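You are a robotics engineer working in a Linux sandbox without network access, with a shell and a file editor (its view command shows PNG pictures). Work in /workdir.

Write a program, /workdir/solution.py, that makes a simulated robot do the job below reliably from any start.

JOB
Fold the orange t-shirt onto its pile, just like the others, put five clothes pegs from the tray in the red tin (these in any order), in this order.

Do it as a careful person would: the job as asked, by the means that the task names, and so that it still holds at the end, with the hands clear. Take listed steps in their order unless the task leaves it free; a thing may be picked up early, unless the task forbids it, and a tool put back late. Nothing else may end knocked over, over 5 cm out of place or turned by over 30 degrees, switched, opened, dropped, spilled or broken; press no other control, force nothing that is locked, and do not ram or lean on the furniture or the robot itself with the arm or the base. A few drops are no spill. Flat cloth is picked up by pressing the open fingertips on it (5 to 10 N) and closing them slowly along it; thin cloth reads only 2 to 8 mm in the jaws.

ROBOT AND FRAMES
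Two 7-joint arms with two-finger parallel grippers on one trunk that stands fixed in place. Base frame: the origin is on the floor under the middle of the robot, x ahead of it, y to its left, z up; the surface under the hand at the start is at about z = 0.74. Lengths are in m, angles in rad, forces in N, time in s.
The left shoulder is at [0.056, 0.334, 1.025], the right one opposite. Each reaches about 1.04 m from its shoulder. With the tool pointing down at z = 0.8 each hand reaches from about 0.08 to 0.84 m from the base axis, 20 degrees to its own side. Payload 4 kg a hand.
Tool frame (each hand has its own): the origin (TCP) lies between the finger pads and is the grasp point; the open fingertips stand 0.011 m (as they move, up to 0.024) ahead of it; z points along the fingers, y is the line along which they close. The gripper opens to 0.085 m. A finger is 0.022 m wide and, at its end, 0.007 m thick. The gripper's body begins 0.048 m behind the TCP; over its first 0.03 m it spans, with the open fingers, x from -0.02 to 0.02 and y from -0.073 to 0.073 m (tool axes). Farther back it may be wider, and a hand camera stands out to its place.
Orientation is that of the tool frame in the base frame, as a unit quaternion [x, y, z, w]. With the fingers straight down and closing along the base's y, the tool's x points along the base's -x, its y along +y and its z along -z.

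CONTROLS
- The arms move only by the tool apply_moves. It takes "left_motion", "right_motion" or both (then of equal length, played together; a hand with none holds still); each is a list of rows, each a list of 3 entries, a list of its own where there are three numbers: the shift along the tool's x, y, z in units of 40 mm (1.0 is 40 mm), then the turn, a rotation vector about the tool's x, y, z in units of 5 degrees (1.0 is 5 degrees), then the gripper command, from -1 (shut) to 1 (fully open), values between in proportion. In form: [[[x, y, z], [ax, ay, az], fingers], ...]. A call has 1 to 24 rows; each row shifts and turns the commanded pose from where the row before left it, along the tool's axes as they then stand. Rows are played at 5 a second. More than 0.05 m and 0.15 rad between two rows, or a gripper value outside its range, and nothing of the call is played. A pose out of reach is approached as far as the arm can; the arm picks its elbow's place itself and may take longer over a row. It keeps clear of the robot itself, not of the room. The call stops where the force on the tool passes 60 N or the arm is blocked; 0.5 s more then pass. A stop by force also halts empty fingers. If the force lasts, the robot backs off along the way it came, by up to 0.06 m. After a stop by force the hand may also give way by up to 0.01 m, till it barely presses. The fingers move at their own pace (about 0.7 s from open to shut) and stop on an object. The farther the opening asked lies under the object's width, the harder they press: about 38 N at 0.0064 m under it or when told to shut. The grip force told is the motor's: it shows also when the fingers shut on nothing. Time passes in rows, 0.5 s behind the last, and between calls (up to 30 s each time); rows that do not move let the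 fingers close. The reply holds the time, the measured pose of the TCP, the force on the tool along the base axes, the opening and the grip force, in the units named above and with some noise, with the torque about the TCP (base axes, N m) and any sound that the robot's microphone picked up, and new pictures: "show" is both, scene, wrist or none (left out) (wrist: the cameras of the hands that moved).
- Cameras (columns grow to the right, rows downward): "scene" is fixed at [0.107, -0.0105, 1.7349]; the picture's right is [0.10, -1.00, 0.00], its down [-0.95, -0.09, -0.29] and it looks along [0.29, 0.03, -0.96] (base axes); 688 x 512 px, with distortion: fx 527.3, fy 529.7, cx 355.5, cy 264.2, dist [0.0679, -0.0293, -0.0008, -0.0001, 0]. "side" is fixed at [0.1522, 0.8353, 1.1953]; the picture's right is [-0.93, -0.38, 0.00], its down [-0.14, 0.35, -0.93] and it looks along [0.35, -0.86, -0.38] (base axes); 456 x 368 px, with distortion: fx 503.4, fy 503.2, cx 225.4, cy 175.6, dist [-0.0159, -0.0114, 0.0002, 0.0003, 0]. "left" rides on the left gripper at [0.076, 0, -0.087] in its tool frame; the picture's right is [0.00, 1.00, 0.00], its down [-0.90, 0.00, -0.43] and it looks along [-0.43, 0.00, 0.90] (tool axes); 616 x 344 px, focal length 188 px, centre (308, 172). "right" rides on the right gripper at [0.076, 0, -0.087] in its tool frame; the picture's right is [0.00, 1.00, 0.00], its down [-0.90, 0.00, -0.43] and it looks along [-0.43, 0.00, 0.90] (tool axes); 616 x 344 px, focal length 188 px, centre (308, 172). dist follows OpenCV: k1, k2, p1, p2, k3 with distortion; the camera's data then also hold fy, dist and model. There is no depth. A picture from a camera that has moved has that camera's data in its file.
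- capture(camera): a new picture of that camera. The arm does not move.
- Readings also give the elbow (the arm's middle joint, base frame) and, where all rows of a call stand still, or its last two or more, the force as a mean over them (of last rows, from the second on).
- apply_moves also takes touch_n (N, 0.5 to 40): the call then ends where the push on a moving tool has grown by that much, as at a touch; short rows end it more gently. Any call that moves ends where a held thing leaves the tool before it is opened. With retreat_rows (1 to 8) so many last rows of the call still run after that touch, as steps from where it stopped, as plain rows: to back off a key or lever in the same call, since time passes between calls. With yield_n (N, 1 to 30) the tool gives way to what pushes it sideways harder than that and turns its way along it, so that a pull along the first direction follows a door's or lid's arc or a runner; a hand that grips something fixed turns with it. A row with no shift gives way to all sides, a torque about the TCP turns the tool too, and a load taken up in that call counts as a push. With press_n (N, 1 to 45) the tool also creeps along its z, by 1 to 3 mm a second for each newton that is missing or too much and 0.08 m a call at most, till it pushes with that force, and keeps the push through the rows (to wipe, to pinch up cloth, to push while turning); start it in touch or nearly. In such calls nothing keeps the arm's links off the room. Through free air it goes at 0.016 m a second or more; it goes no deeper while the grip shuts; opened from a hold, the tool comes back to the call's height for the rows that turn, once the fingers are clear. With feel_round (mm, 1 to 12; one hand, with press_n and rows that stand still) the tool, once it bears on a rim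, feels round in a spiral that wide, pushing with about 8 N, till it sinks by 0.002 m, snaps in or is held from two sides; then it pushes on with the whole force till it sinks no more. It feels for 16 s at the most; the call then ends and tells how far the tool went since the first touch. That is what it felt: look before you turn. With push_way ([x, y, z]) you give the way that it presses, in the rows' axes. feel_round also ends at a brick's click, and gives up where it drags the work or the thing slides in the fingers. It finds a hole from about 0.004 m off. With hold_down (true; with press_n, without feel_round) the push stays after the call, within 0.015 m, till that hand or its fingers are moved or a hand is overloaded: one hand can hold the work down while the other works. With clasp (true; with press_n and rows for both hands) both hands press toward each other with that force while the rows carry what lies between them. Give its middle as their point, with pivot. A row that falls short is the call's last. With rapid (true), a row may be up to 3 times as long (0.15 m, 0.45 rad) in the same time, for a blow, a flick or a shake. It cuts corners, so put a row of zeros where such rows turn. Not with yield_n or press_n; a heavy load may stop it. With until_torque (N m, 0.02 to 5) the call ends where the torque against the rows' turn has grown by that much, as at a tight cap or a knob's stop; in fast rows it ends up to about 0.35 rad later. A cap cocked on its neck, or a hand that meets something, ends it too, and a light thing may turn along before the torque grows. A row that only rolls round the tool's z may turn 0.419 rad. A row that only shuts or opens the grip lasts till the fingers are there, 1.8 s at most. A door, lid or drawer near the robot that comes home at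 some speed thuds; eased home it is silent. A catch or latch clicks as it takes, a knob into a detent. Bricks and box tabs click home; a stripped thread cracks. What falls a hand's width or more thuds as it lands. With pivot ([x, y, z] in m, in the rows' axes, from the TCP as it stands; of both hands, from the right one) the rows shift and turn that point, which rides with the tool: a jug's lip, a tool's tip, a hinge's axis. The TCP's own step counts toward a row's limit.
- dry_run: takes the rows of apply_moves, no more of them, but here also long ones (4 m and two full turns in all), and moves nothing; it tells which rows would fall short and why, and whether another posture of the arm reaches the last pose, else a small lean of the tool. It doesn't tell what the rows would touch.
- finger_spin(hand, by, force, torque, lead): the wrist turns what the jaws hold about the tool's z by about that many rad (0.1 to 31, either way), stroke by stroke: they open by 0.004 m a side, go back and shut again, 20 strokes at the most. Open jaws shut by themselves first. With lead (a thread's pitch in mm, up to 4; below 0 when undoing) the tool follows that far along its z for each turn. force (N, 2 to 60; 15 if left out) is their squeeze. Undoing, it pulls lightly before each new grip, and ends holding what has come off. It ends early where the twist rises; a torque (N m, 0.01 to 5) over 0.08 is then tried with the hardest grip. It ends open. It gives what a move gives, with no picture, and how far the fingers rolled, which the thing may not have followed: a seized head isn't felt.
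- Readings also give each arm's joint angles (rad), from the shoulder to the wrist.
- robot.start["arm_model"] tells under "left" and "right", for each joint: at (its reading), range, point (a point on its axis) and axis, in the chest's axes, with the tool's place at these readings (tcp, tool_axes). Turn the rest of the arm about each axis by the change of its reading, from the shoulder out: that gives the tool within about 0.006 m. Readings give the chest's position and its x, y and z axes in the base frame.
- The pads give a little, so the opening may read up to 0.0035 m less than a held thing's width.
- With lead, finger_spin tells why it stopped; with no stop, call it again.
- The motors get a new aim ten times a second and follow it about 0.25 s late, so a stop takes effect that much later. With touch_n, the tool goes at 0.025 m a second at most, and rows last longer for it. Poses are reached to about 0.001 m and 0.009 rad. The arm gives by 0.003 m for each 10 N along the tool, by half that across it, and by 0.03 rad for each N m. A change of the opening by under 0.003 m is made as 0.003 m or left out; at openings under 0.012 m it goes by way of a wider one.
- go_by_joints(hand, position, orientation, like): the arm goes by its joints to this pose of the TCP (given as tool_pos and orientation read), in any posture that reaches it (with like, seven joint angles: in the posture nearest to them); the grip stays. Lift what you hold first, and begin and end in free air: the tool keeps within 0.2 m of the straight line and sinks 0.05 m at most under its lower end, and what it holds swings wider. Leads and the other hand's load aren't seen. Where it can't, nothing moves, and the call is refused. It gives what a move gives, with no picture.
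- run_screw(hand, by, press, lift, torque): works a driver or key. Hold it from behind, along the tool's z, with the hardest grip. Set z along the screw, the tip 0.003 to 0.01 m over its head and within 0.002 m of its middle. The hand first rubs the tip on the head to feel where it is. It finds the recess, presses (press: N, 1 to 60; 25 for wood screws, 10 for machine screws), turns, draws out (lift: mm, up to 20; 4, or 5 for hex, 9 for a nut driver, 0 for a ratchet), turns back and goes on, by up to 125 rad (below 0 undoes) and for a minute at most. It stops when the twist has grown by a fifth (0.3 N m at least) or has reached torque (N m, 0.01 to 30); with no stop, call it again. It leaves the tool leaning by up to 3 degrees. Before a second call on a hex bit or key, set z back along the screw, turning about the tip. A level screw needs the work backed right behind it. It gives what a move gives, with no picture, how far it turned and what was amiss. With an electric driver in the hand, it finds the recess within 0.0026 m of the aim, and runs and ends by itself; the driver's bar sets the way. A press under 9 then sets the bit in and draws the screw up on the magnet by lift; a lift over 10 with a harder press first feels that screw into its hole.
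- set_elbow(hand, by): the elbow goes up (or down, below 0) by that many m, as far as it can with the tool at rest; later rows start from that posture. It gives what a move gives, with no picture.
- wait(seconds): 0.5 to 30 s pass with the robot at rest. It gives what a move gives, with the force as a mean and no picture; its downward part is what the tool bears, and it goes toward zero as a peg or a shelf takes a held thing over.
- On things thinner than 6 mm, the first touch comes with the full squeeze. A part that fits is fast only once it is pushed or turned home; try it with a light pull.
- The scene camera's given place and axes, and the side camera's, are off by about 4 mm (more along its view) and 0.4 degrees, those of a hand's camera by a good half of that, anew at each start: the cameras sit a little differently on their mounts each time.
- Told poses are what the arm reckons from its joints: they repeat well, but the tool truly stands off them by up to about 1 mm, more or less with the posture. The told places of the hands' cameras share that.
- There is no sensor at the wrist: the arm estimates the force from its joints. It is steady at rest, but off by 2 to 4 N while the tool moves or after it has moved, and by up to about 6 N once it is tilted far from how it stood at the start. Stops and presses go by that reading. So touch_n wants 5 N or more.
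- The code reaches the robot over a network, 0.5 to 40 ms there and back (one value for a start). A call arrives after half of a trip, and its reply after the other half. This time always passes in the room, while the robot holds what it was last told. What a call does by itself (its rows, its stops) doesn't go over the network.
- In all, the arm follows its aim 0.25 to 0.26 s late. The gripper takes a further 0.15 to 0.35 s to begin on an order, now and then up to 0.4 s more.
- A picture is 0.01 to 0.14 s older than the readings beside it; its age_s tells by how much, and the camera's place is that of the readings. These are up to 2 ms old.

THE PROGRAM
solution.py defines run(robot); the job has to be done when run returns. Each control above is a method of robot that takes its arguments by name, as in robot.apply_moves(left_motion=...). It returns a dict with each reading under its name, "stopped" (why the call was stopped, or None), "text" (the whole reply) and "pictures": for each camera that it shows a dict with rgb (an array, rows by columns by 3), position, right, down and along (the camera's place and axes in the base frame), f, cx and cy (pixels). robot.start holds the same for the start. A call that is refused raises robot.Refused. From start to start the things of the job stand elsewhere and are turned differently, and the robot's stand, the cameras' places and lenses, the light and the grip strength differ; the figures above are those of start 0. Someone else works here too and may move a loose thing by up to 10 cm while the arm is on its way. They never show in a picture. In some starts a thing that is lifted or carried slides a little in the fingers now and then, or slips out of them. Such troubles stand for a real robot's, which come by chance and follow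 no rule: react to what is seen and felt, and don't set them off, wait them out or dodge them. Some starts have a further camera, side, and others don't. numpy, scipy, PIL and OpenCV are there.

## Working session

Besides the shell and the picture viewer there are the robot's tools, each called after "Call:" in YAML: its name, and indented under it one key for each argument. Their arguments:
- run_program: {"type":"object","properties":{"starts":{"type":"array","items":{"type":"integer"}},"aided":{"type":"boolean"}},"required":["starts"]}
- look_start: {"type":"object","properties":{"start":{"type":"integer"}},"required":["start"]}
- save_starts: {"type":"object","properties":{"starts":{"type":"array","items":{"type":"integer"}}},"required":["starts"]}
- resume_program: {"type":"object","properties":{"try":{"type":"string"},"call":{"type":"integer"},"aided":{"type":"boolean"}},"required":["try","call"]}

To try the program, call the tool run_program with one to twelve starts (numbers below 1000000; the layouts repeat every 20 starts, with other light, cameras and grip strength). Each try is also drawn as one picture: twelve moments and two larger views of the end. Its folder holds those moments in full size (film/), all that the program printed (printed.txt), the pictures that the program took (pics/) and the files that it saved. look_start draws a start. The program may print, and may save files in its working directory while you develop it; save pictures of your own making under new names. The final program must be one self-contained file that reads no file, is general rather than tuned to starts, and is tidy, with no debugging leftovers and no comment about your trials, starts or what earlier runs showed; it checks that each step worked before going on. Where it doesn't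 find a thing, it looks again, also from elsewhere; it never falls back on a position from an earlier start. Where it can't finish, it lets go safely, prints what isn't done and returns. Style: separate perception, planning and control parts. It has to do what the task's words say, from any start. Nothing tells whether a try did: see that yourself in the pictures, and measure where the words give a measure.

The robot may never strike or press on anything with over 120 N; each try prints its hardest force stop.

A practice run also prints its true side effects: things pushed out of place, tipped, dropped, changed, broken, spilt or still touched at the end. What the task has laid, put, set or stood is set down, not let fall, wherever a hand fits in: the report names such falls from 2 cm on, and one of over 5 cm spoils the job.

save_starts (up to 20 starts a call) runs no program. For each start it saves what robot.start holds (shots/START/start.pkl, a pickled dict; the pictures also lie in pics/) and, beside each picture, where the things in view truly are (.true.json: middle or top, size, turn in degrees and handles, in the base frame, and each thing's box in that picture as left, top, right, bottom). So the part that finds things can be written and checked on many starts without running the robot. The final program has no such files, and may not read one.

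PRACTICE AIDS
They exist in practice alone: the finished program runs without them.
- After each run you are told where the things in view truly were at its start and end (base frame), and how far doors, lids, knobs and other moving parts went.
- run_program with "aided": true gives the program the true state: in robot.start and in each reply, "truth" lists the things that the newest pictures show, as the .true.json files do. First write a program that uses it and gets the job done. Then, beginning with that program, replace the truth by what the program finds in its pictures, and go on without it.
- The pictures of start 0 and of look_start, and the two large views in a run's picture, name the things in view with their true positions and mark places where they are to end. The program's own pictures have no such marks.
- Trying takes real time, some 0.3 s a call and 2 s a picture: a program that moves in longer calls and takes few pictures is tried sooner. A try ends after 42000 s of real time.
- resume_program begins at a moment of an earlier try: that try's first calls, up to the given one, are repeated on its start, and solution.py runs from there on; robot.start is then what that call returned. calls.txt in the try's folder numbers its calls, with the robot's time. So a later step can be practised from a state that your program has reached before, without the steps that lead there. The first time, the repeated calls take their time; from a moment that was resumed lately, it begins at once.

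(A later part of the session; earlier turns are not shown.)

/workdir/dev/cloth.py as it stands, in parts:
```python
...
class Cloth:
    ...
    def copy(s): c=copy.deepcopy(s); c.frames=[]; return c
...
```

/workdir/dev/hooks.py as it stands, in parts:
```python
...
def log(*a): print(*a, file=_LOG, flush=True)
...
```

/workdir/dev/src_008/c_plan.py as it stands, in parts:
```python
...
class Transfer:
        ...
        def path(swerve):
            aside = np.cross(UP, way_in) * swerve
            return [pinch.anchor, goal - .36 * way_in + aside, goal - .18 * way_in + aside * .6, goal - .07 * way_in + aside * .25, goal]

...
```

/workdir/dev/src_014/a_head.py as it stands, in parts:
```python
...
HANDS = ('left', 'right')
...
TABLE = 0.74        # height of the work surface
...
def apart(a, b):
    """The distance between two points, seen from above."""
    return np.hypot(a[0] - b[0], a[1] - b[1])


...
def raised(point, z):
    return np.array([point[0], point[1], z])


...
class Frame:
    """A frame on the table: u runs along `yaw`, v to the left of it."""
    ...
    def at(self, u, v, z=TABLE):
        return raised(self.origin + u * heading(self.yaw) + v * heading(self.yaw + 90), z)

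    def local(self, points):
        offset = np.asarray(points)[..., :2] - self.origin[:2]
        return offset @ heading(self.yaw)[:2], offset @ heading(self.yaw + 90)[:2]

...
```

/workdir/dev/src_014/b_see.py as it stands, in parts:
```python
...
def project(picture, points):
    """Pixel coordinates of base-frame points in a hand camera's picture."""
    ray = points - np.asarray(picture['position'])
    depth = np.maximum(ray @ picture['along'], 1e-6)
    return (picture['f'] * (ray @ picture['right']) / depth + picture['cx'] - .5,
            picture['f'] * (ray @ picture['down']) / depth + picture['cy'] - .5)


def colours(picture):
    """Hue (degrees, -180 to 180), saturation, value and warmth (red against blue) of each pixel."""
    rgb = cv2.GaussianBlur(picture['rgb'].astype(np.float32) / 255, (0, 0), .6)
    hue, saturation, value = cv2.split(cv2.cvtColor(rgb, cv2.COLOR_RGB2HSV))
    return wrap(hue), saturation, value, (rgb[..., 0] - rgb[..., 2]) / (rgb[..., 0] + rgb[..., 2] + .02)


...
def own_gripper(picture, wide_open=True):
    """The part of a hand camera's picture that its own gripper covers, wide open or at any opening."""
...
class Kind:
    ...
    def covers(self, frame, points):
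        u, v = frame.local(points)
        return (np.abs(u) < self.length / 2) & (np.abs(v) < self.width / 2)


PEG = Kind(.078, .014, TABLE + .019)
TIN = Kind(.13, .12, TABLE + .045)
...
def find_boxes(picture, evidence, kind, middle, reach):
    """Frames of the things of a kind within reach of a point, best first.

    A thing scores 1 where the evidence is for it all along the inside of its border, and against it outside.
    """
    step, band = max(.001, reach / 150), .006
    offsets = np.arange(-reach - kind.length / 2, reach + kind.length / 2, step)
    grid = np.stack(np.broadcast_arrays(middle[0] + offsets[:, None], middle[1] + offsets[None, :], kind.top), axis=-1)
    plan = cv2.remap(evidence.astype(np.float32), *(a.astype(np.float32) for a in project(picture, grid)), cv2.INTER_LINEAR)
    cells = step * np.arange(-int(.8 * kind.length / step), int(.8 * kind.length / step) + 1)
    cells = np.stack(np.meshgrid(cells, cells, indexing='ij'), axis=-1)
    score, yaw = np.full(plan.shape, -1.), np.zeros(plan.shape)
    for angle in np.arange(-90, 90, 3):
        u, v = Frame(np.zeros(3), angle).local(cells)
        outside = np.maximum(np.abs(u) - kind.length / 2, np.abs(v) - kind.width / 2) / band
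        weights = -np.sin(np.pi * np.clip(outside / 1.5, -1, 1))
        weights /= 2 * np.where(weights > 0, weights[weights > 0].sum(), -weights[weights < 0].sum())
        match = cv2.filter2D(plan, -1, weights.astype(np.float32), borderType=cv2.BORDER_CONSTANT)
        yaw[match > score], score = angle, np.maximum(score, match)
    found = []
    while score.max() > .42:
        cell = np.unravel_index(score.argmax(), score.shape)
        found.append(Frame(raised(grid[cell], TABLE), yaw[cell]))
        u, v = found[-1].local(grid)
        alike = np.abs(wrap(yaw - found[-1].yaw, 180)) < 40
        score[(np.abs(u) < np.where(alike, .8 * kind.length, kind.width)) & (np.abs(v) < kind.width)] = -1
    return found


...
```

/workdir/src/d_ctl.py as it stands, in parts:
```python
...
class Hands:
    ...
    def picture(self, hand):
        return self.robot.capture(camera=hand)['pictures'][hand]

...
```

View /tmp/a.jpg

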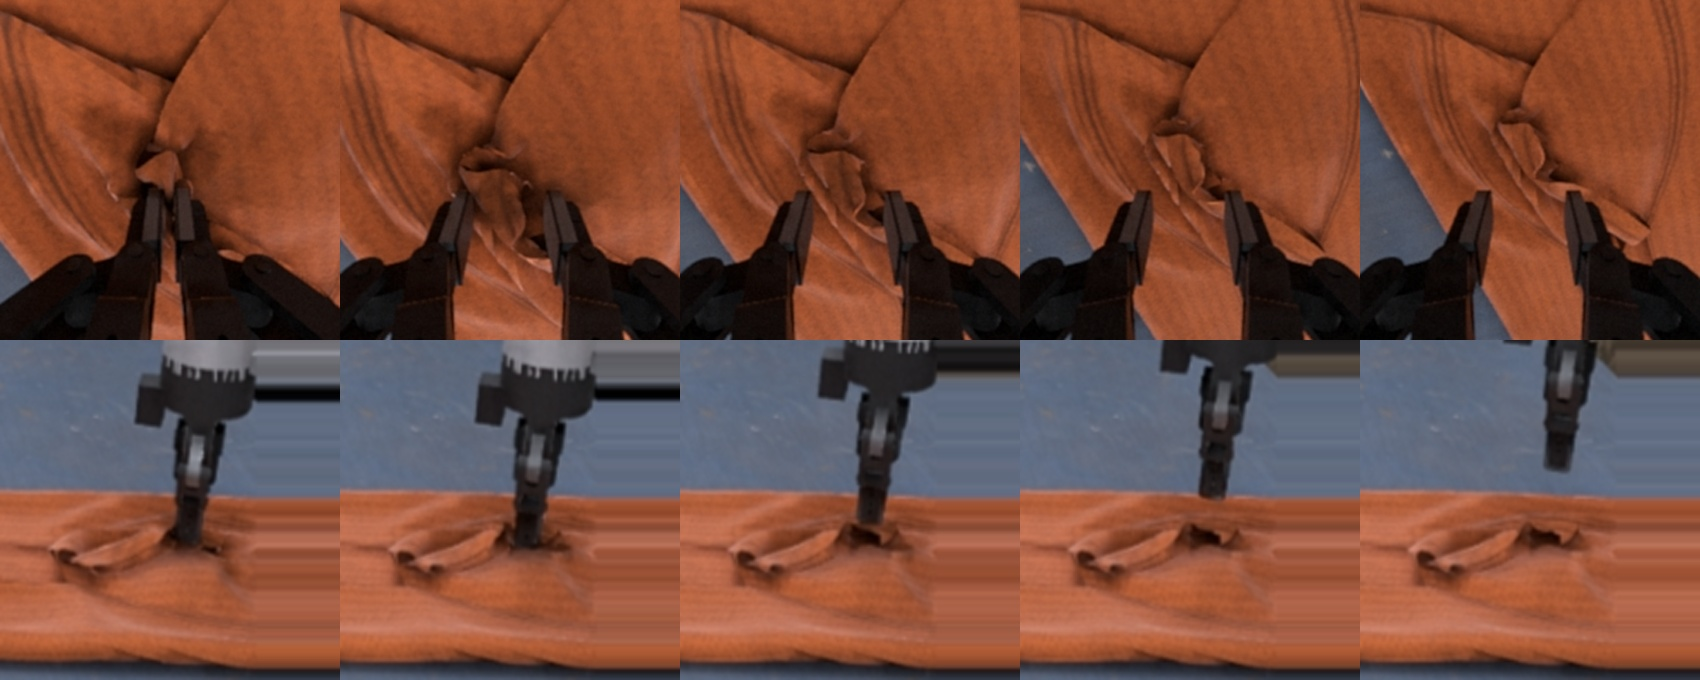

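```bash
cd /workdir; python3 - <<'E'
import glob,re
for r in sorted(glob.glob('runs/00[789]_*')+glob.glob('runs/01[25]_*')):
    try: L=open(r+'/log.txt').read().split('\n')
    except: continue
    o=[L[i+1].split()[-2] for i,l in enumerate(L[:-1]) if l.startswith('LOOK') and 'truth' in L[i+1]]
    print(r[5:],*o)
E
for s in 007 008 009; do grep -n -i "stroke" dev/src_$s/c_plan.py | head -5; done
```

```text
007_start0
007_start17
007_start19
007_start3
007_start6
007_start8
008_start0
008_start17
008_start19
008_start3
008_start6
008_start8
009_start0
009_start17
009_start19
009_start3
009_start6
009_start8
012_start0 0.747 0.747 0.77 0.771 0.786
012_start13 0.747 0.747 0.778 0.781 0.778 0.779 0.815
012_start15 0.747 0.747 0.776 0.776 0.78
012_start17 0.747 0.747 0.77 0.771 0.779 0.777 0.815
012_start19 0.747 0.747 0.775 0.783 0.785 0.782 0.781 0.817
012_start3 0.747 0.747 0.779 0.779 0.779 0.788 0.78 0.819
012_start4 0.747 0.747 0.769 0.772 0.772 0.785 0.785 0.823
012_start6 0.747 0.747 0.779 0.779 0.779 0.786 0.784 0.819
012_start7 0.747 0.747 0.772 0.772 0.772 0.785
012_start8 0.747 0.747 0.771 0.771 0.782 0.781 0.818
015_start60 0.747 0.747 0.773 0.797 0.788 0.788 0.787 0.823
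015_start61 0.747 0.747 0.777 0.777 0.776 0.781 0.781 0.781 0.818
015_start62 0.747 0.747 0.772 0.775 0.787 0.787 0.784 0.82
015_start63 0.747 0.747 0.775 0.783 0.783 0.781 0.781 0.778 0.817
015_start65 0.747 0.747 0.779 0.812 0.784 0.784 0.783 0.82
015_start68 0.747 0.747 0.775 0.775 0.786 0.786 0.779 0.815
015_start69 0.747 0.747 0.772 0.776 0.789 0.789 0.781 0.818
015_start70 0.747 0.747 0.77 0.773 0.783 0.783 0.778 0.815
015_start74 0.747 0.747 0.774 0.79 0.79 0.785 0.785 0.781 0.819
015_start76 0.747 0.747 0.775 0.777 0.776 0.779 0.779 0.777 0.815
015_start77 0.747 0.747 0.774 0.779 0.784 0.784 0.78 0.817
015_start78 0.747 0.747 0.772 0.778 0.777 0.785 0.785 0.782 0.82
85:    """For each hand: where it takes the cloth, its way over, and the stroke that smooths the pinch out."""
88:    strokes: dict
108:    for hand, anchor, facing, lean, outward, slack, plies, stroke in (
117:        fold.strokes[hand] = frame.at(u + stroke[0], 2 * line - v + stroke[1], TABLE + plies * LAYER)
139:        fold.strokes[hand] = frame.at(landing - .04, v + sign * .03, TABLE + 8 * LAYER)
92:    """For each hand: where it takes the cloth, its way, and the stroke that smooths the pinch out."""
95:    strokes: dict
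105:P = dict(hem_yaw=0, hem_stroke=.07, back=.06, plough=.023, lift=.035, press=5, skew=0, up=.052)
116:    for hand, anchor, facing, lean, outward, slack, plies, stroke, twist in (
117:            (near_hand, hem, -90 * own_side, 0 if sign == own_side else 45, 180, .024, 4, P['hem_stroke'], P['hem_yaw']),
97:    """For each hand: where it takes the cloth, its way, and the stroke that smooths the pinch out."""
100:    strokes: dict
111:P = dict(hem_stroke=.06, arch=.07, yaw=90, tilt=20, stroke=.05, swing=100, lift=0, lean=35)
122:    for hand, anchor, facing, lean, outward, slack, plies, stroke in (
123:            (near_hand, hem, -90 * own_side, 0 if sign == own_side else 45, 180, .024, 3.5, P['hem_stroke']),
```

```bash
cd /workdir; cat > dev/pegdata.py <<'E'
# labelled pictures: (name, picture, true pegs [(x,y,yaw)], true tin) from first survey of each run and from shots
import pickle,cv2,numpy as np,re,glob,json
def data():
    out=[]
    for run in sorted(glob.glob('/workdir/runs/01[0-5]_*')+glob.glob('/workdir/runs/0[2-9]?_*')+glob.glob('/workdir/runs/019_*')):
        fs=sorted(glob.glob(run+'/snap_*_peg.pkl'))
        if not fs: continue
        n=int(run.split('start')[1])
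        T=json.load(open(glob.glob('/workdir/shots/%d/pics/*scene.true.json'%(n%20))[0]))['things']
        T2=json.load(open(glob.glob('/workdir/shots/%d/pics/*left.true.json'%(n%20))[0]))['things']
        P={(round(t['centre'][0],3),round(t['centre'][1],3),t['yaw']) for t in T+T2 if t['name']=='clothes peg'}
        tin=[t for t in T+T2 if t['name']=='red tin'][0]
        out.append((run[14:],[pickle.load(open(f,'rb'))['left'] for f in fs],sorted(P),(*tin['centre'][:2],tin['yaw'])))
    return out
E
cat > /tmp/t.py <<'E'
import sys; sys.path.insert(0,'/workdir/dev')
from pegdata import *
exec(open('src/a_head.py').read()+open('src/b_see.py').read())
ims=[]
for name,ps,P,tin in data():
    p=ps[0]; rgb=cv2.GaussianBlur(p['rgb'].astype('f4'),(0,0),.6); g=own_gripper(p); med=np.median(rgb[~g],0)
    pts=np.array([Frame(np.r_[x,y,0],a).at(u,v,PEG.top) for x,y,a in P for u in np.linspace(-.03,.03,7) for v in(-.004,.004)])
    c,r=project(p,pts); px=cv2.remap(rgb,c[None].astype('f4'),r[None].astype('f4'),cv2.INTER_LINEAR)[0]
    px=px[np.argsort(px[:,0])][len(px)//2:]; m=np.median(px,0); h,s,v=cv2.cvtColor(m[None,None]/255,cv2.COLOR_RGB2HSV)[0,0]
    print('%-13s table %s peg %s ratio %s  h%3.0f s%.2f  bal %.2f %.2f'%(name,med.astype(int),m.astype(int),(m/med).round(2),h,s,(m/med)[1]/(m/med)[0],(m/med)[2]/(m/med)[0]))
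E
python3 /tmp/t.py
```

```text
010_start1    table [103 111 113] peg [237 203 155] ratio [2.28 1.82 1.37]  h 35 s0.34  bal 0.80 0.60
010_start4    table [ 92 101 116] peg [211 183 144] ratio [2.29 1.82 1.24]  h 35 s0.32  bal 0.80 0.54
010_start7    table [112 122 128] peg [231 209 165] ratio [2.06 1.71 1.29]  h 40 s0.28  bal 0.83 0.63
010_start8    table [128 135  86] peg [250 226 166] ratio [1.95 1.67 1.93]  h 43 s0.34  bal 0.86 0.99
011_start22   table [ 99 103 107] peg [205 173 123] ratio [2.06 1.67 1.14]  h 36 s0.40  bal 0.81 0.55
011_start25   table [108 119 132] peg [231 208 164] ratio [2.14 1.75 1.24]  h 39 s0.29  bal 0.82 0.58
011_start29   table [100 107 114] peg [221 194 143] ratio [2.21 1.81 1.25]  h 39 s0.35  bal 0.82 0.57
011_start31   table [116 128 145] peg [244 227 183] ratio [2.11 1.77 1.26]  h 44 s0.25  bal 0.84 0.60
011_start32   table [ 89  99 114] peg [190 168 129] ratio [2.12 1.7  1.13]  h 39 s0.32  bal 0.80 0.54
011_start33   table [ 87  97 104] peg [208 186 138] ratio [2.37 1.91 1.33]  h 41 s0.33  bal 0.80 0.56
011_start35   table [121 144 135] peg [232 226 189] ratio [1.92 1.57 1.4 ]  h 51 s0.19  bal 0.82 0.73
011_start36   table [106 126 151] peg [233 218 184] ratio [2.19 1.73 1.22]  h 42 s0.21  bal 0.79 0.56
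011_start38   table [104 114  87] peg [216 194 148] ratio [2.08 1.69 1.7 ]  h 41 s0.31  bal 0.81 0.82
011_start46   table [100 108  71] peg [230 198 143] ratio [2.3  1.84 2.03]  h 38 s0.38  bal 0.80 0.88
012_start13   table [118 134 161] peg [248 227 188] ratio [2.11 1.69 1.17]  h 39 s0.24  bal 0.80 0.56
012_start17   table [126 122 128] peg [211 178 129] ratio [1.67 1.45 1.01]  h 35 s0.39  bal 0.87 0.60
012_start19   table [119 128 145] peg [232 210 161] ratio [1.94 1.64 1.11]  h 41 s0.30  bal 0.84 0.57
012_start3    table [108 121 142] peg [229 211 172] ratio [2.11 1.74 1.21]  h 41 s0.25  bal 0.82 0.57
012_start4    table [100 109 127] peg [234 204 159] ratio [2.34 1.87 1.26]  h 36 s0.32  bal 0.80 0.54
012_start6    table [120 131 146] peg [248 228 170] ratio [2.06 1.74 1.17]  h 45 s0.31  bal 0.84 0.57
012_start8    table [130 142 155] peg [251 239 178] ratio [1.92 1.68 1.15]  h 50 s0.29  bal 0.87 0.60
013_start40   table [ 97 107 120] peg [215 188 143] ratio [2.21 1.76 1.19]  h 37 s0.33  bal 0.79 0.54
013_start43   table [ 93 105 121] peg [192 173 130] ratio [2.06 1.64 1.08]  h 41 s0.32  bal 0.79 0.52
013_start47   table [101 107 115] peg [219 188 141] ratio [2.17 1.76 1.22]  h 37 s0.36  bal 0.81 0.56
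013_start48   table [ 98 109  77] peg [208 185 141] ratio [2.11 1.69 1.83]  h 40 s0.32  bal 0.80 0.87
013_start50   table [112 114  95] peg [216 178 125] ratio [1.93 1.56 1.31]  h 35 s0.42  bal 0.81 0.68
013_start54   table [106 120 134] peg [215 200 165] ratio [2.02 1.67 1.22]  h 42 s0.23  bal 0.83 0.61
013_start55   table [108 109  92] peg [234 200 147] ratio [2.15 1.83 1.6 ]  h 37 s0.37  bal 0.85 0.75
013_start57   table [ 93 100 110] peg [197 168 123] ratio [2.11 1.67 1.12]  h 37 s0.37  bal 0.79 0.53
013_start58   table [81 83 62] peg [185 151 105] ratio [2.28 1.82 1.69]  h 35 s0.43  bal 0.80 0.74
015_start60   table [103 122 149] peg [229 215 175] ratio [2.22 1.76 1.18]  h 44 s0.23  bal 0.79 0.53
015_start61   table [ 89 102 117] peg [200 185 144] ratio [2.23 1.82 1.23]  h 44 s0.28  bal 0.81 0.55
015_start62   table [ 87 101 118] peg [186 174 134] ratio [2.14 1.71 1.14]  h 46 s0.28  bal 0.80 0.53
015_start63   table [112 115 121] peg [245 211 151] ratio [2.17 1.82 1.25]  h 38 s0.38  bal 0.84 0.57
015_start65   table [117 136 163] peg [232 220 182] ratio [1.97 1.62 1.12]  h 45 s0.22  bal 0.82 0.57
015_start68   table [112 121 136] peg [232 208 160] ratio [2.06 1.71 1.17]  h 40 s0.31  bal 0.83 0.57
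015_start69   table [132 143 155] peg [240 226 174] ratio [1.82 1.58 1.12]  h 47 s0.28  bal 0.87 0.62
015_start70   table [102 106 111] peg [218 182 129] ratio [2.14 1.72 1.17]  h 36 s0.41  bal 0.80 0.55
015_start74   table [115 130 151] peg [243 225 183] ratio [2.1  1.73 1.21]  h 42 s0.25  bal 0.83 0.58
015_start76   table [ 96 112 129] peg [206 187 147] ratio [2.15 1.66 1.14]  h 40 s0.28  bal 0.77 0.53
015_start77   table [119 132 152] peg [249 226 175] ratio [2.1  1.71 1.15]  h 41 s0.30  bal 0.81 0.55
015_start78   table [120 144 189] peg [241 240 225] ratio [2.   1.66 1.19]  h 55 s0.07  bal 0.83 0.59
```

```bash
cd /workdir; cat > /tmp/t.py <<'E'
import sys; sys.path.insert(0,'/workdir/dev')
from pegdata import *
exec(open('src/a_head.py').read()+open('src/b_see.py').read())
R=[]
def st(name,p):
    h,s,v,w=colours(p); g=own_gripper(p)
    m=(h>10)&(h<36)&(s>.3)&(v>.3)&~g; lab,n=ndimage.label(ndimage.binary_opening(m,iterations=2))
    if not n: return
    m=ndimage.binary_erosion(lab==np.bincount(lab[lab>0]).argmax(),iterations=2)
    if m.sum()<2000: return
    R.append((name,*np.percentile(h[m],[1,50,99]),*np.percentile(s[m],[1,50]),*np.percentile(v[m],[1,50]),np.percentile(w[m],1)))
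for run in sorted(glob.glob('runs/01[0-5]_*')+glob.glob('runs/00[789]*')):
    for k in('look','peg'):
        fs=sorted(glob.glob(run+'/snap_*_%s.pkl'%k))
        for f in fs[:3]+fs[-3:] if k=='look' else fs[:1]: st(f[5:],list(pickle.load(open(f,'rb')).values())[0])
for f in glob.glob('shots/*/start.pkl'):
    for c in HANDS: st(f+c,pickle.load(open(f,'rb'))['pictures'][c])
A=np.array([r[1:] for r in R]); print(len(A)); print('h1 h50 h99 s1 s50 v1 v50 w1')
for q in(0,2,50,98,100): print(q,np.percentile(A,q,0).round(2))
for i in np.argsort(A[:,4])[:6]: print(R[i][0],A[i].round(2))
# tin
for name,ps,P,tin in data():
    p=ps[0]; h,s,v,w=colours(p); pts=np.array([Frame(np.r_[tin[:2],0],tin[2]).at(u,b,TIN.top) for u in np.linspace(-.055,.055,9) for b in(-.055,.055)])
    c,r=(a.round().astype(int) for a in project(p,pts)); ok=(c>=0)&(c<616)&(r>=0)&(r<344); c,r=c[ok],r[ok]
    print('%s h%.0f s%.2f v%.2f'%(name[9:],np.median(h[r,c]),np.median(s[r,c]),np.median(v[r,c])),end=' | ')
E
python3 /tmp/t.py
```

```text
383
h1 h50 h99 s1 s50 v1 v50 w1
0 [12.73 16.7  18.3   0.31  0.36  0.31  0.4   0.18]
2 [13.51 17.01 18.76  0.38  0.44  0.33  0.47  0.23]
50 [17.54 19.42 20.44  0.61  0.69  0.66  0.78  0.43]
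98 [22.09 26.96 31.24  0.69  0.75  0.88  0.99  0.52]
100 [26.84 32.43 35.39  0.7   0.75  0.97  1.    0.52]
015_start68/snap_01_look.pkl [21.73 26.72 29.66  0.32  0.36  0.32  0.43  0.18]
015_start69/snap_37_peg.pkl [26.84 32.43 35.39  0.32  0.36  0.34  0.5   0.19]
015_start69/snap_01_look.pkl [24.03 30.57 34.26  0.31  0.36  0.33  0.48  0.18]
013_start50/snap_01_look.pkl [25.09 31.44 35.3   0.31  0.36  0.31  0.4   0.18]
shots/63/start.pklleft [24.58 25.93 31.62  0.34  0.37  0.32  0.53  0.2 ]
015_start70/snap_01_look.pkl [25.05 30.99 34.71  0.34  0.38  0.31  0.4   0.2 ]
1 h4 s0.68 v0.58 | 4 h4 s0.74 v0.45 | 7 h2 s0.55 v0.57 | 8 h5 s0.68 v0.63 | 22 h5 s0.70 v0.52 | 25 h4 s0.68 v0.57 | 29 h5 s0.68 v0.51 | 31 h2 s0.59 v0.65 | 32 h3 s0.59 v0.46 | 33 h5 s0.73 v0.45 | 35 h-3 s0.44 v0.62 | 36 h1 s0.60 v0.52 | 38 h4 s0.68 v0.52 | 46 h6 s0.76 v0.49 | 13 h1 s0.68 v0.63 | 17 h5 s0.64 v0.63 | 19 h2 s0.53 v0.59 | 3 h3 s0.61 v0.55 | 4 h3 s0.75 v0.50 | 6 h4 s0.68 v0.58 | 8 h6 s0.67 v0.70 | 40 h4 s0.63 v0.50 | 43 h3 s0.64 v0.47 | 47 h5 s0.73 v0.49 | 48 h4 s0.65 v0.53 | 50 h4 s0.55 v0.58 | 54 h3 s0.68 v0.54 | 55 h5 s0.73 v0.53 | 57 h4 s0.57 v0.50 | 58 h5 s0.69 v0.39 | 60 h1 s0.58 v0.52 | 61 h4 s0.62 v0.50 | 62 h4 s0.73 v0.43 | 63 h5 s0.60 v0.62 | 65 h1 s0.68 v0.57 | 68 h4 s0.68 v0.54 | 69 h5 s0.67 v0.66 | 70 h5 s0.43 v0.53 | 74 h2 s0.59 v0.54 | 76 h3 s0.48 v0.54 | 77 h4 s0.59 v0.65 | 78 h-3 s0.64 v0.52 | 
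```

```bash
cd /workdir; cat > dev/pegtest.py <<'E'
import sys; sys.path.insert(0,'/workdir/dev')
from pegdata import *
exec(open('src/a_head.py').read()+open('src/b_see.py').read().replace("found.append(Frame(raised(grid[cell], TABLE), yaw[cell]))","found.append(Frame(raised(grid[cell], TABLE), yaw[cell])); found[-1].score=score.max()").replace('score.max() > .42','score.max() > .3'))
cv2.setNumThreads(1)
old=peg_evidence
def rule(k,b,lo=.72):
    def f(picture):
        red,green,blue=cv2.split(cv2.GaussianBlur(picture['rgb'].astype(np.float32),(0,0),.6)); g=own_gripper(picture)
        wood=(red>k*np.median(red[~g]))&(green>lo*red)&(green<1.1*red)&(blue<b*red)
        return np.where(wood,1.,np.where(g,0.,-1.))
    return f
RULES=eval(sys.argv[1]); D=data()
AUG=[(1,1,1),(1.1,1.25,1.45),(.75,.68,.56),(1.35,1.25,1.1),(.65,.72,.85)]
def one(i):
    name,ps,P,tin=D[i]; p=ps[0]; mid=np.r_[np.mean(P,0)[:2],0]; out=[]
    for ev in RULES:
        o=[]
        for a in AUG:
            q=dict(p,rgb=np.clip(p['rgb']*np.array(a),0,255).astype('u1')); F=find_boxes(q,ev(q),PEG,mid,.33)
            good=[max([f.score for f in F if apart(f.origin,t)<.008],default=0) for t in P]
            bad=max([f.score for f in F if min(apart(f.origin,t) for t in P)>=.008],default=0)
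            o.append((min(good),bad))
        out.append(o)
    return out
from multiprocessing import Pool
with Pool(2) as pool: A=np.array(pool.map(one,range(len(D))))
for r in range(len(RULES)):
    print('rule',r,*['| worst %.2f(%s) med %.2f miss %d false %.2f(%s) n%d'%(A[:,r,a,0].min(),D[A[:,r,a,0].argmin()][0][9:],np.median(A[:,r,a,0]),(A[:,r,a,0]<.42).sum(),A[:,r,a,1].max(),D[A[:,r,a,1].argmax()][0][9:],(A[:,r,a,1]>.42).sum()) for a in range(len(AUG))],sep='\n   ')
E
time python3 dev/pegtest.py "[old,rule(1.25,1.02),rule(1.4,1.02)]"
```

```text
rule
   0
   | worst 0.00(31) med 0.65 miss 8 false 0.69(50) n5
   | worst 0.00(1) med 0.00 miss 39 false 0.63(50) n6
   | worst 0.00(1) med 0.00 miss 25 false 0.64(58) n41
   | worst 0.00(35) med 0.64 miss 7 false 0.67(63) n25
   | worst 0.00(1) med 0.00 miss 37 false 0.63(50) n7
rule
   1
   | worst 0.00(50) med 0.68 miss 2 false 0.69(50) n35
   | worst 0.00(35) med 0.66 miss 7 false 0.69(50) n6
   | worst 0.00(50) med 0.67 miss 2 false 0.63(50) n42
   | worst 0.00(50) med 0.67 miss 2 false 0.69(50) n42
   | worst 0.00(25) med 0.65 miss 14 false 0.69(50) n5
rule
   2
   | worst 0.00(31) med 0.66 miss 2 false 0.68(31) n7
   | worst 0.00(31) med 0.65 miss 8 false 0.67(31) n8
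   | worst 0.00(31) med 0.65 miss 3 false 0.68(31) n13
   | worst 0.00(8) med 0.65 miss 3 false 0.68(31) n14
   | worst 0.00(25) med 0.64 miss 14 false 0.67(31) n6
real	2m49.109s
user	4m52.938s
sys	0m2.758s
```

```bash
cd /workdir; cat > /tmp/t.py <<'E'
import sys; sys.argv=['','[]']
exec(open('dev/pegtest.py').read().split('def one')[0])
ims=[]
for nm,a,ev in (('011_start31',0,rule(1.4,1.02)),('013_start50',0,rule(1.4,1.02)),('015_start78',0,rule(1.25,1.02)),('011_start35',1,rule(1.4,1.02)),('010_start8',3,rule(1.4,1.02))):
    name,ps,P,tin=[d for d in D if d[0]==nm][0]; p=ps[0]; q=dict(p,rgb=np.clip(p['rgb']*np.array(AUG[a]),0,255).astype('u1')); mid=np.r_[np.mean(P,0)[:2],0]
    e=ev(q); F=find_boxes(q,e,PEG,mid,.33); im=q['rgb'][...,::-1].copy(); m=np.repeat(((e+1)*127).astype('u1')[...,None],3,2)
    for f in F:
        c,r=project(q,raised(f.origin,PEG.top)); cv2.putText(m,'%.2f'%f.score,(int(c),int(r)),0,.35,(0,0,255))
    for t in P:
        c,r=project(q,raised(t,PEG.top)); cv2.circle(im,(int(c),int(r)),2,(255,0,255),-1)
    print(nm,[(round(f.score,2),round(1e3*min(apart(f.origin,t) for t in P))) for f in F]); ims.append(np.hstack([im,m]))
cv2.imwrite('/tmp/a.jpg',np.vstack(ims))
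E
python3 /tmp/t.py
```

```text
011_start31 [(np.float64(0.69), 2), (np.float64(0.69), 1), (np.float64(0.68), 11), (np.float64(0.67), 1), (np.float64(0.66), 2)]
013_start50 [(np.float64(0.74), 5), (np.float64(0.72), 7), (np.float64(0.7), 8), (np.float64(0.68), 7), (np.float64(0.66), 7), (np.float64(0.39), 205)]
015_start78 [(np.float64(0.7), 3), (np.float64(0.68), 3), (np.float64(0.67), 2), (np.float64(0.66), 2), (np.float64(0.66), 1)]
011_start35 [(np.float64(0.61), 5), (np.float64(0.6), 14), (np.float64(0.6), 5), (np.float64(0.58), 250), (np.float64(0.58), 212), (np.float64(0.57), 4), (np.float64(0.52), 4), (np.float64(0.52), 87), (np.float64(0.52), 266), (np.float64(0.51), 265), (np.float64(0.47), 264), (np.float64(0.44), 191), (np.float64(0.44), 164), (np.float64(0.43), 160), (np.float64(0.39), 177), (np.float64(0.38), 127), (np.float64(0.36), 144), (np.float64(0.36), 232), (np.float64(0.35), 249), (np.float64(0.35), 142), (np.float64(0.34), 321), (np.float64(0.33), 204), (np.float64(0.33), 217), (np.float64(0.32), 132), (np.float64(0.31), 136), (np.float64(0.31), 106)]
010_start8 [(np.float64(0.63), 298), (np.float64(0.61), 8), (np.float64(0.6), 5), (np.float64(0.6), 6), (np.float64(0.55), 4), (np.float64(0.5), 249), (np.float64(0.5), 372), (np.float64(0.36), 219), (np.float64(0.32), 308), (np.float64(0.32), 257), (np.float64(0.32), 277), (np.float64(0.31), 282), (np.float64(0.31), 254), (np.float64(0.31), 17), (np.float64(0.31), 312), (np.float64(0.31), 285), (np.float64(0.31), 380), (np.float64(0.3), 22)]
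```

View /tmp/a.jpg

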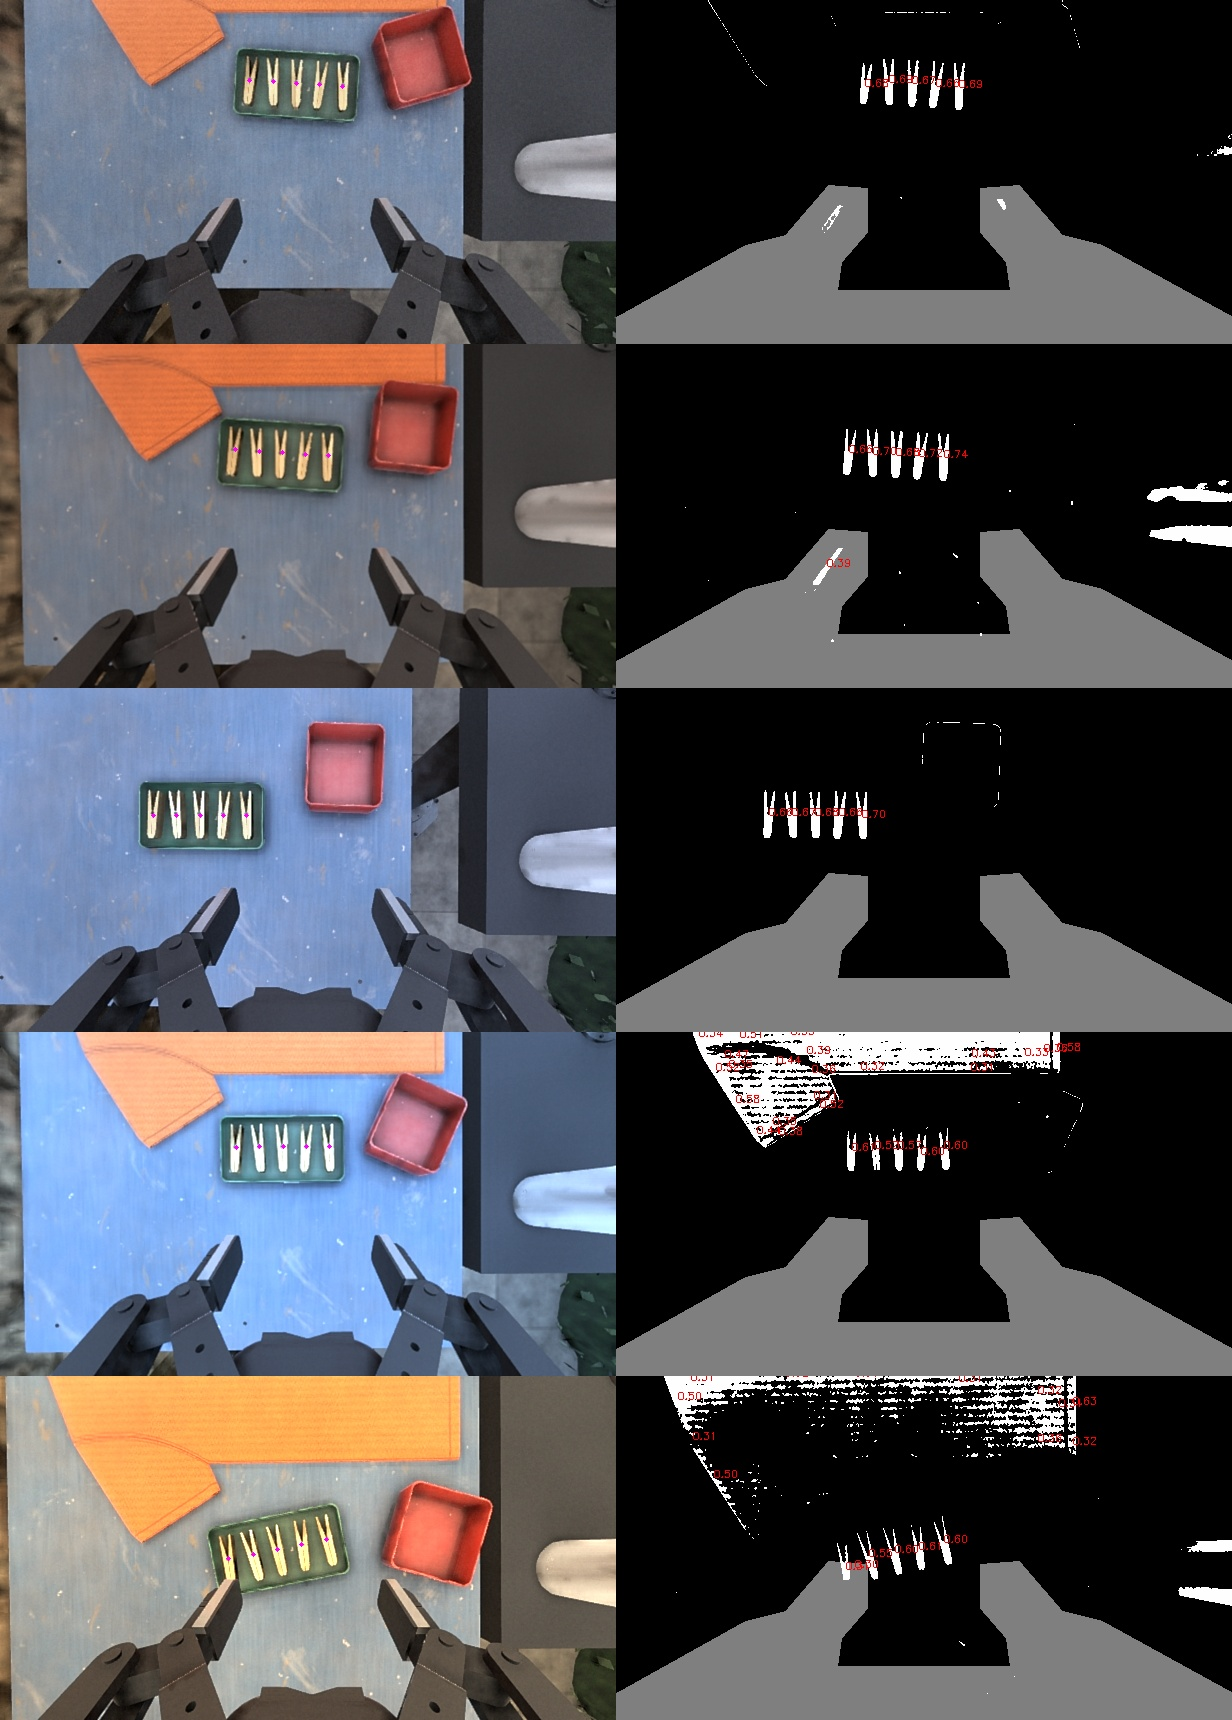

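```bash
cd /workdir; cat > dev/pegtest2.py <<'E'
import sys
src=open('dev/pegtest.py').read(); exec(src.split('RULES=')[0])
def rel(k,d,lo=.72):
    def f(picture):
        red,green,blue=cv2.split(cv2.GaussianBlur(picture['rgb'].astype(np.float32)/255,(0,0),.6)); g=own_gripper(picture)
        w=(red-blue)/(red+blue+.02)
        wood=(red>k*np.median(red[~g]))&(green>lo*red)&(green<1.1*red)&(w>np.percentile(w[~g],30)+d)
        return np.where(wood,1.,np.where(g,0.,-1.))
    return f
RULES=eval(sys.argv[1]); D=[d for d in data() if d[0][:3] in sys.argv[2]]
AUG=[(1,1,1),(.95,1.05,1.2),(.8,.72,.62)]
def one(i):
    name,ps,P,tin=D[i]; T=Frame(np.r_[tin[:2],0],tin[2]); low=[p for p in ps if p['position'][2]<.96 and apart(np.array(p['position'])-.087*np.array(p['along']),tin)>.1]
    out=[]
    for ev in RULES:
        o=[]
        for a in AUG:
            res=[]
            for j,p in enumerate([ps[0]]+low[:1]+low[-1:]):
                tool=np.column_stack([-.9*np.array(p['down'])-.43*np.array(p['along']),p['right'],-.43*np.array(p['down'])+.9*np.array(p['along'])]); tip=np.array(p['position'])-tool@(.076,0,-.111)
                q=dict(p,rgb=np.clip(p['rgb']*np.array(a),0,255).astype('u1')); want=P if j==0 else [min(P,key=lambda t:apart(t,tip))]
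                F=find_boxes(q,ev(q),PEG,np.r_[np.mean(P,0)[:2],0] if j==0 else tip,.33 if j==0 else .11)
                good=[max([f.score for f in F if apart(f.origin,t)<.015],default=0) for t in want]
                bad=max([f.score for f in F if min(apart(f.origin,t) for t in P)>=.015 and not TIN.covers(T,f.origin)],default=0)
                err=max([min([abs(Frame(np.r_[t[:2],0],t[2]).local(f.origin)[1]) for f in F if apart(f.origin,t)<.015],default=0) for t in want])
                res.append((min(good),bad,err))
            res=np.array(res); o.append([res[0],(res[1:,0].min(),res[1:,1].max(),res[1:,2].max()) if len(res)>1 else (1,0,0)])
        out.append(o)
    return out
from multiprocessing import Pool
with Pool(2) as pool: A=np.array(pool.map(one,range(len(D))))
for r in range(len(RULES)):
    print('rule',r)
    for a in range(len(AUG)):
        print('  ',*['| worst %.2f(%s) med %.2f miss %d false %.2f(%s) n%d err %.1f'%(B[:,0].min(),D[B[:,0].argmin()][0][9:],np.median(B[:,0]),(B[:,0]<.42).sum(),B[:,1].max(),D[B[:,1].argmax()][0][9:],(B[:,1]>.42).sum(),1e3*B[:,2].max()) for B in (A[:,r,a,0],A[:,r,a,1])])
E
time python3 dev/pegtest2.py "[old,rel(1.25,.17),rel(1.35,.2)]" "010 011 012 013 015"
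```

```text
rule 0
   | worst 0.00(13) med 0.65 miss 4 false 0.63(13) n1 err 7.1 | worst 0.00(1) med 0.00 miss 22 false 0.68(69) n2 err 13.6
   | worst 0.00(1) med 0.00 miss 33 false 0.44(33) n2 err 7.1 | worst 0.00(1) med 0.00 miss 35 false 0.53(17) n3 err 4.7
   | worst 0.00(8) med 0.52 miss 16 false 0.62(58) n22 err 9.8 | worst 0.00(1) med 0.00 miss 34 false 0.66(69) n1 err 13.5
rule 1
   | worst 0.38(8) med 0.67 miss 1 false 0.31(68) n0 err 7.1 | worst 0.00(1) med 0.00 miss 22 false 0.68(69) n3 err 13.5
   | worst 0.38(8) med 0.67 miss 1 false 0.45(35) n1 err 7.1 | worst 0.00(1) med 0.00 miss 22 false 0.68(69) n3 err 13.5
   | worst 0.38(8) med 0.67 miss 1 false 0.31(68) n0 err 7.1 | worst 0.00(1) med 0.00 miss 26 false 0.68(69) n2 err 13.5
rule 2
   | worst 0.00(17) med 0.66 miss 3 false 0.31(8) n0 err 7.1 | worst 0.00(1) med 0.00 miss 22 false 0.67(69) n3 err 13.5
   | worst 0.00(17) med 0.66 miss 3 false 0.42(35) n1 err 7.1 | worst 0.00(1) med 0.00 miss 22 false 0.67(69) n3 err 13.5
   | worst 0.00(17) med 0.66 miss 3 false 0.31(8) n0 err 7.1 | worst 0.00(1) med 0.00 miss 26 false 0.67(69) n2 err 13.5
real	3m36.359s
user	6m14.476s
sys	0m4.208s
```

```bash
cd /workdir; python3 - <<'E'
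s=open('dev/pegtest2.py').read()
a=s.index('low=['); b=s.index('\n',a)
s=s[:a]+"low=[pickle.load(open('runs/%s/snap_%02d_peg.pkl'%(name,int(k)),'rb'))['left'] for k in re.findall(r'pegs #(\\d+)',open('runs/%s/log.txt'%name).read())]; low=[p for p in low if p['position'][2]<.96]"+s[b:]
s=s.replace("[ps[0]]+low[:1]+low[-1:]","[ps[0]]+low[:1]+low[2:3]+low[-1:]")
open('dev/pegtest2.py','w').write(s)
E
time python3 dev/pegtest2.py "[old,rel(1.25,.17),rel(1.15,.15)]" "011 012 013 015"
```

```text
rule 0
   | worst 0.00(13) med 0.65 miss 3 false 0.63(13) n1 err 7.1 | worst 0.00(13) med 0.64 miss 2 false 0.68(69) n3 err 13.6
   | worst 0.00(25) med 0.00 miss 29 false 0.44(33) n2 err 7.1 | worst 0.00(25) med 0.17 miss 24 false 0.53(32) n4 err 10.4
   | worst 0.00(22) med 0.56 miss 13 false 0.62(58) n21 err 9.8 | worst 0.00(22) med 0.00 miss 26 false 0.66(69) n2 err 13.5
rule 1
   | worst 0.46(69) med 0.67 miss 0 false 0.31(68) n0 err 7.1 | worst 0.00(13) med 0.67 miss 2 false 0.68(69) n1 err 13.5
   | worst 0.45(69) med 0.68 miss 0 false 0.45(35) n1 err 7.1 | worst 0.00(13) med 0.66 miss 2 false 0.68(69) n1 err 13.5
   | worst 0.47(69) med 0.67 miss 0 false 0.31(68) n0 err 7.1 | worst 0.00(13) med 0.66 miss 7 false 0.68(69) n1 err 13.5
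rule 2
   | worst 0.62(69) med 0.68 miss 0 false 0.46(25) n7 err 7.5 | worst 0.00(13) med 0.67 miss 2 false 0.69(69) n1 err 13.5
   | worst 0.65(78) med 0.68 miss 0 false 0.47(35) n6 err 7.5 | worst 0.00(13) med 0.67 miss 2 false 0.69(69) n2 err 13.5
   | worst 0.52(58) med 0.68 miss 0 false 0.46(32) n6 err 7.5 | worst 0.00(13) med 0.67 miss 7 false 0.69(69) n1 err 13.5
real	3m51.833s
user	7m10.181s
sys	0m5.179s
```

```bash
cd /workdir; cat > /tmp/t.py <<'E'
import sys; sys.argv=['','[]','011 012 013 015']
exec(open('dev/pegtest2.py').read().split('def one')[0])
ims=[]
for nm,js,a in (('015_start69',(-9,0,2,-1),0),('012_start13',(0,2,-1),0),('015_start78',(-9,),0)):
    name,ps,P,tin=[d for d in D if d[0]==nm][0]
    low=[pickle.load(open('runs/%s/snap_%02d_peg.pkl'%(name,int(k)),'rb'))['left'] for k in re.findall(r'pegs #(\d+)',open('runs/%s/log.txt'%name).read())]; low=[p for p in low if p['position'][2]<.96]
    for j in js:
        q=ps[0] if j==-9 else low[j]; mid=np.r_[np.mean(P,0)[:2],0]
        e=rel(1.25,.17)(q); F=find_boxes(q,e,PEG,mid,.13); im=q['rgb'][...,::-1].copy(); m=np.repeat(((e+1)*127).astype('u1')[...,None],3,2)
        for f in F:
            c,r=project(q,raised(f.origin,PEG.top)); cv2.putText(m,'%.2f'%f.score,(int(c),int(r)),0,.35,(0,0,255))
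        for t in P:
            c,r=project(q,raised(t,PEG.top)); cv2.circle(im,(int(c),int(r)),2,(255,0,255),-1)
        ims.append(np.hstack([im[:,100:520],m[:,100:520]]))
cv2.imwrite('/tmp/a.jpg',np.vstack([np.hstack(ims[i:i+2]) for i in range(0,8,2)]))
E
python3 /tmp/t.py; grep "pegs #" runs/015_start69/log.txt | cut -c1-250 | head -8
```

```text
   pegs #37 5/5 (0.410 0.169 84 e -2 1 0) (0.571 0.140 78 e -0 -5 0) (0.491 0.153 87 e -1 -3 4) (0.450 0.160 78 e -2 -2 1) (0.527 0.147 78 e -4 -4 -8)
   pegs #38 4/5 (0.412 0.172 84 e -0 4 0) (0.535 0.151 87 e 4 -0 1) (0.453 0.163 75 e 1 1 -2) (0.494 0.158 81 e 2 2 -2)
   pegs #40 5/5 (0.571 0.142 78 e 1 -3 0) (0.450 0.162 75 e -2 -0 -2) (0.489 0.153 81 e -2 -4 -2) (0.256 0.186 81 e -7 1 -3) (0.527 0.149 78 e -4 -2 -8)
   pegs #41 4/5 (0.452 0.165 78 e -0 3 1) (0.575 0.146 78 e 5 1 0) (0.490 0.148 78 e -1 -9 -5) (0.533 0.153 87 e 2 2 1)
   pegs #43 5/5 (0.571 0.142 78 e 1 -3 0) (0.256 0.186 81 e -7 1 -3) (0.491 0.155 87 e 0 -2 4) (0.315 0.182 84 e -4 1 0) (0.529 0.147 87 e -2 -4 1)
   pegs #44 3/5 (0.490 0.159 81 e -1 2 -2) (0.531 0.147 87 e 0 -4 1) (0.574 0.152 78 e 4 7 0)
   pegs #46 5/5 (0.571 0.140 78 e 1 -5 0) (0.285 0.182 84 e -6 -0 -1) (0.254 0.197 84 e -4 11 0) (0.320 0.184 81 e -4 4 -4) (0.527 0.153 81 e -4 2 -5)
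   pegs #47 2/5 (0.530 0.153 84 e -1 2 -2) (0.572 0.145 78 e 2 0 0)
```

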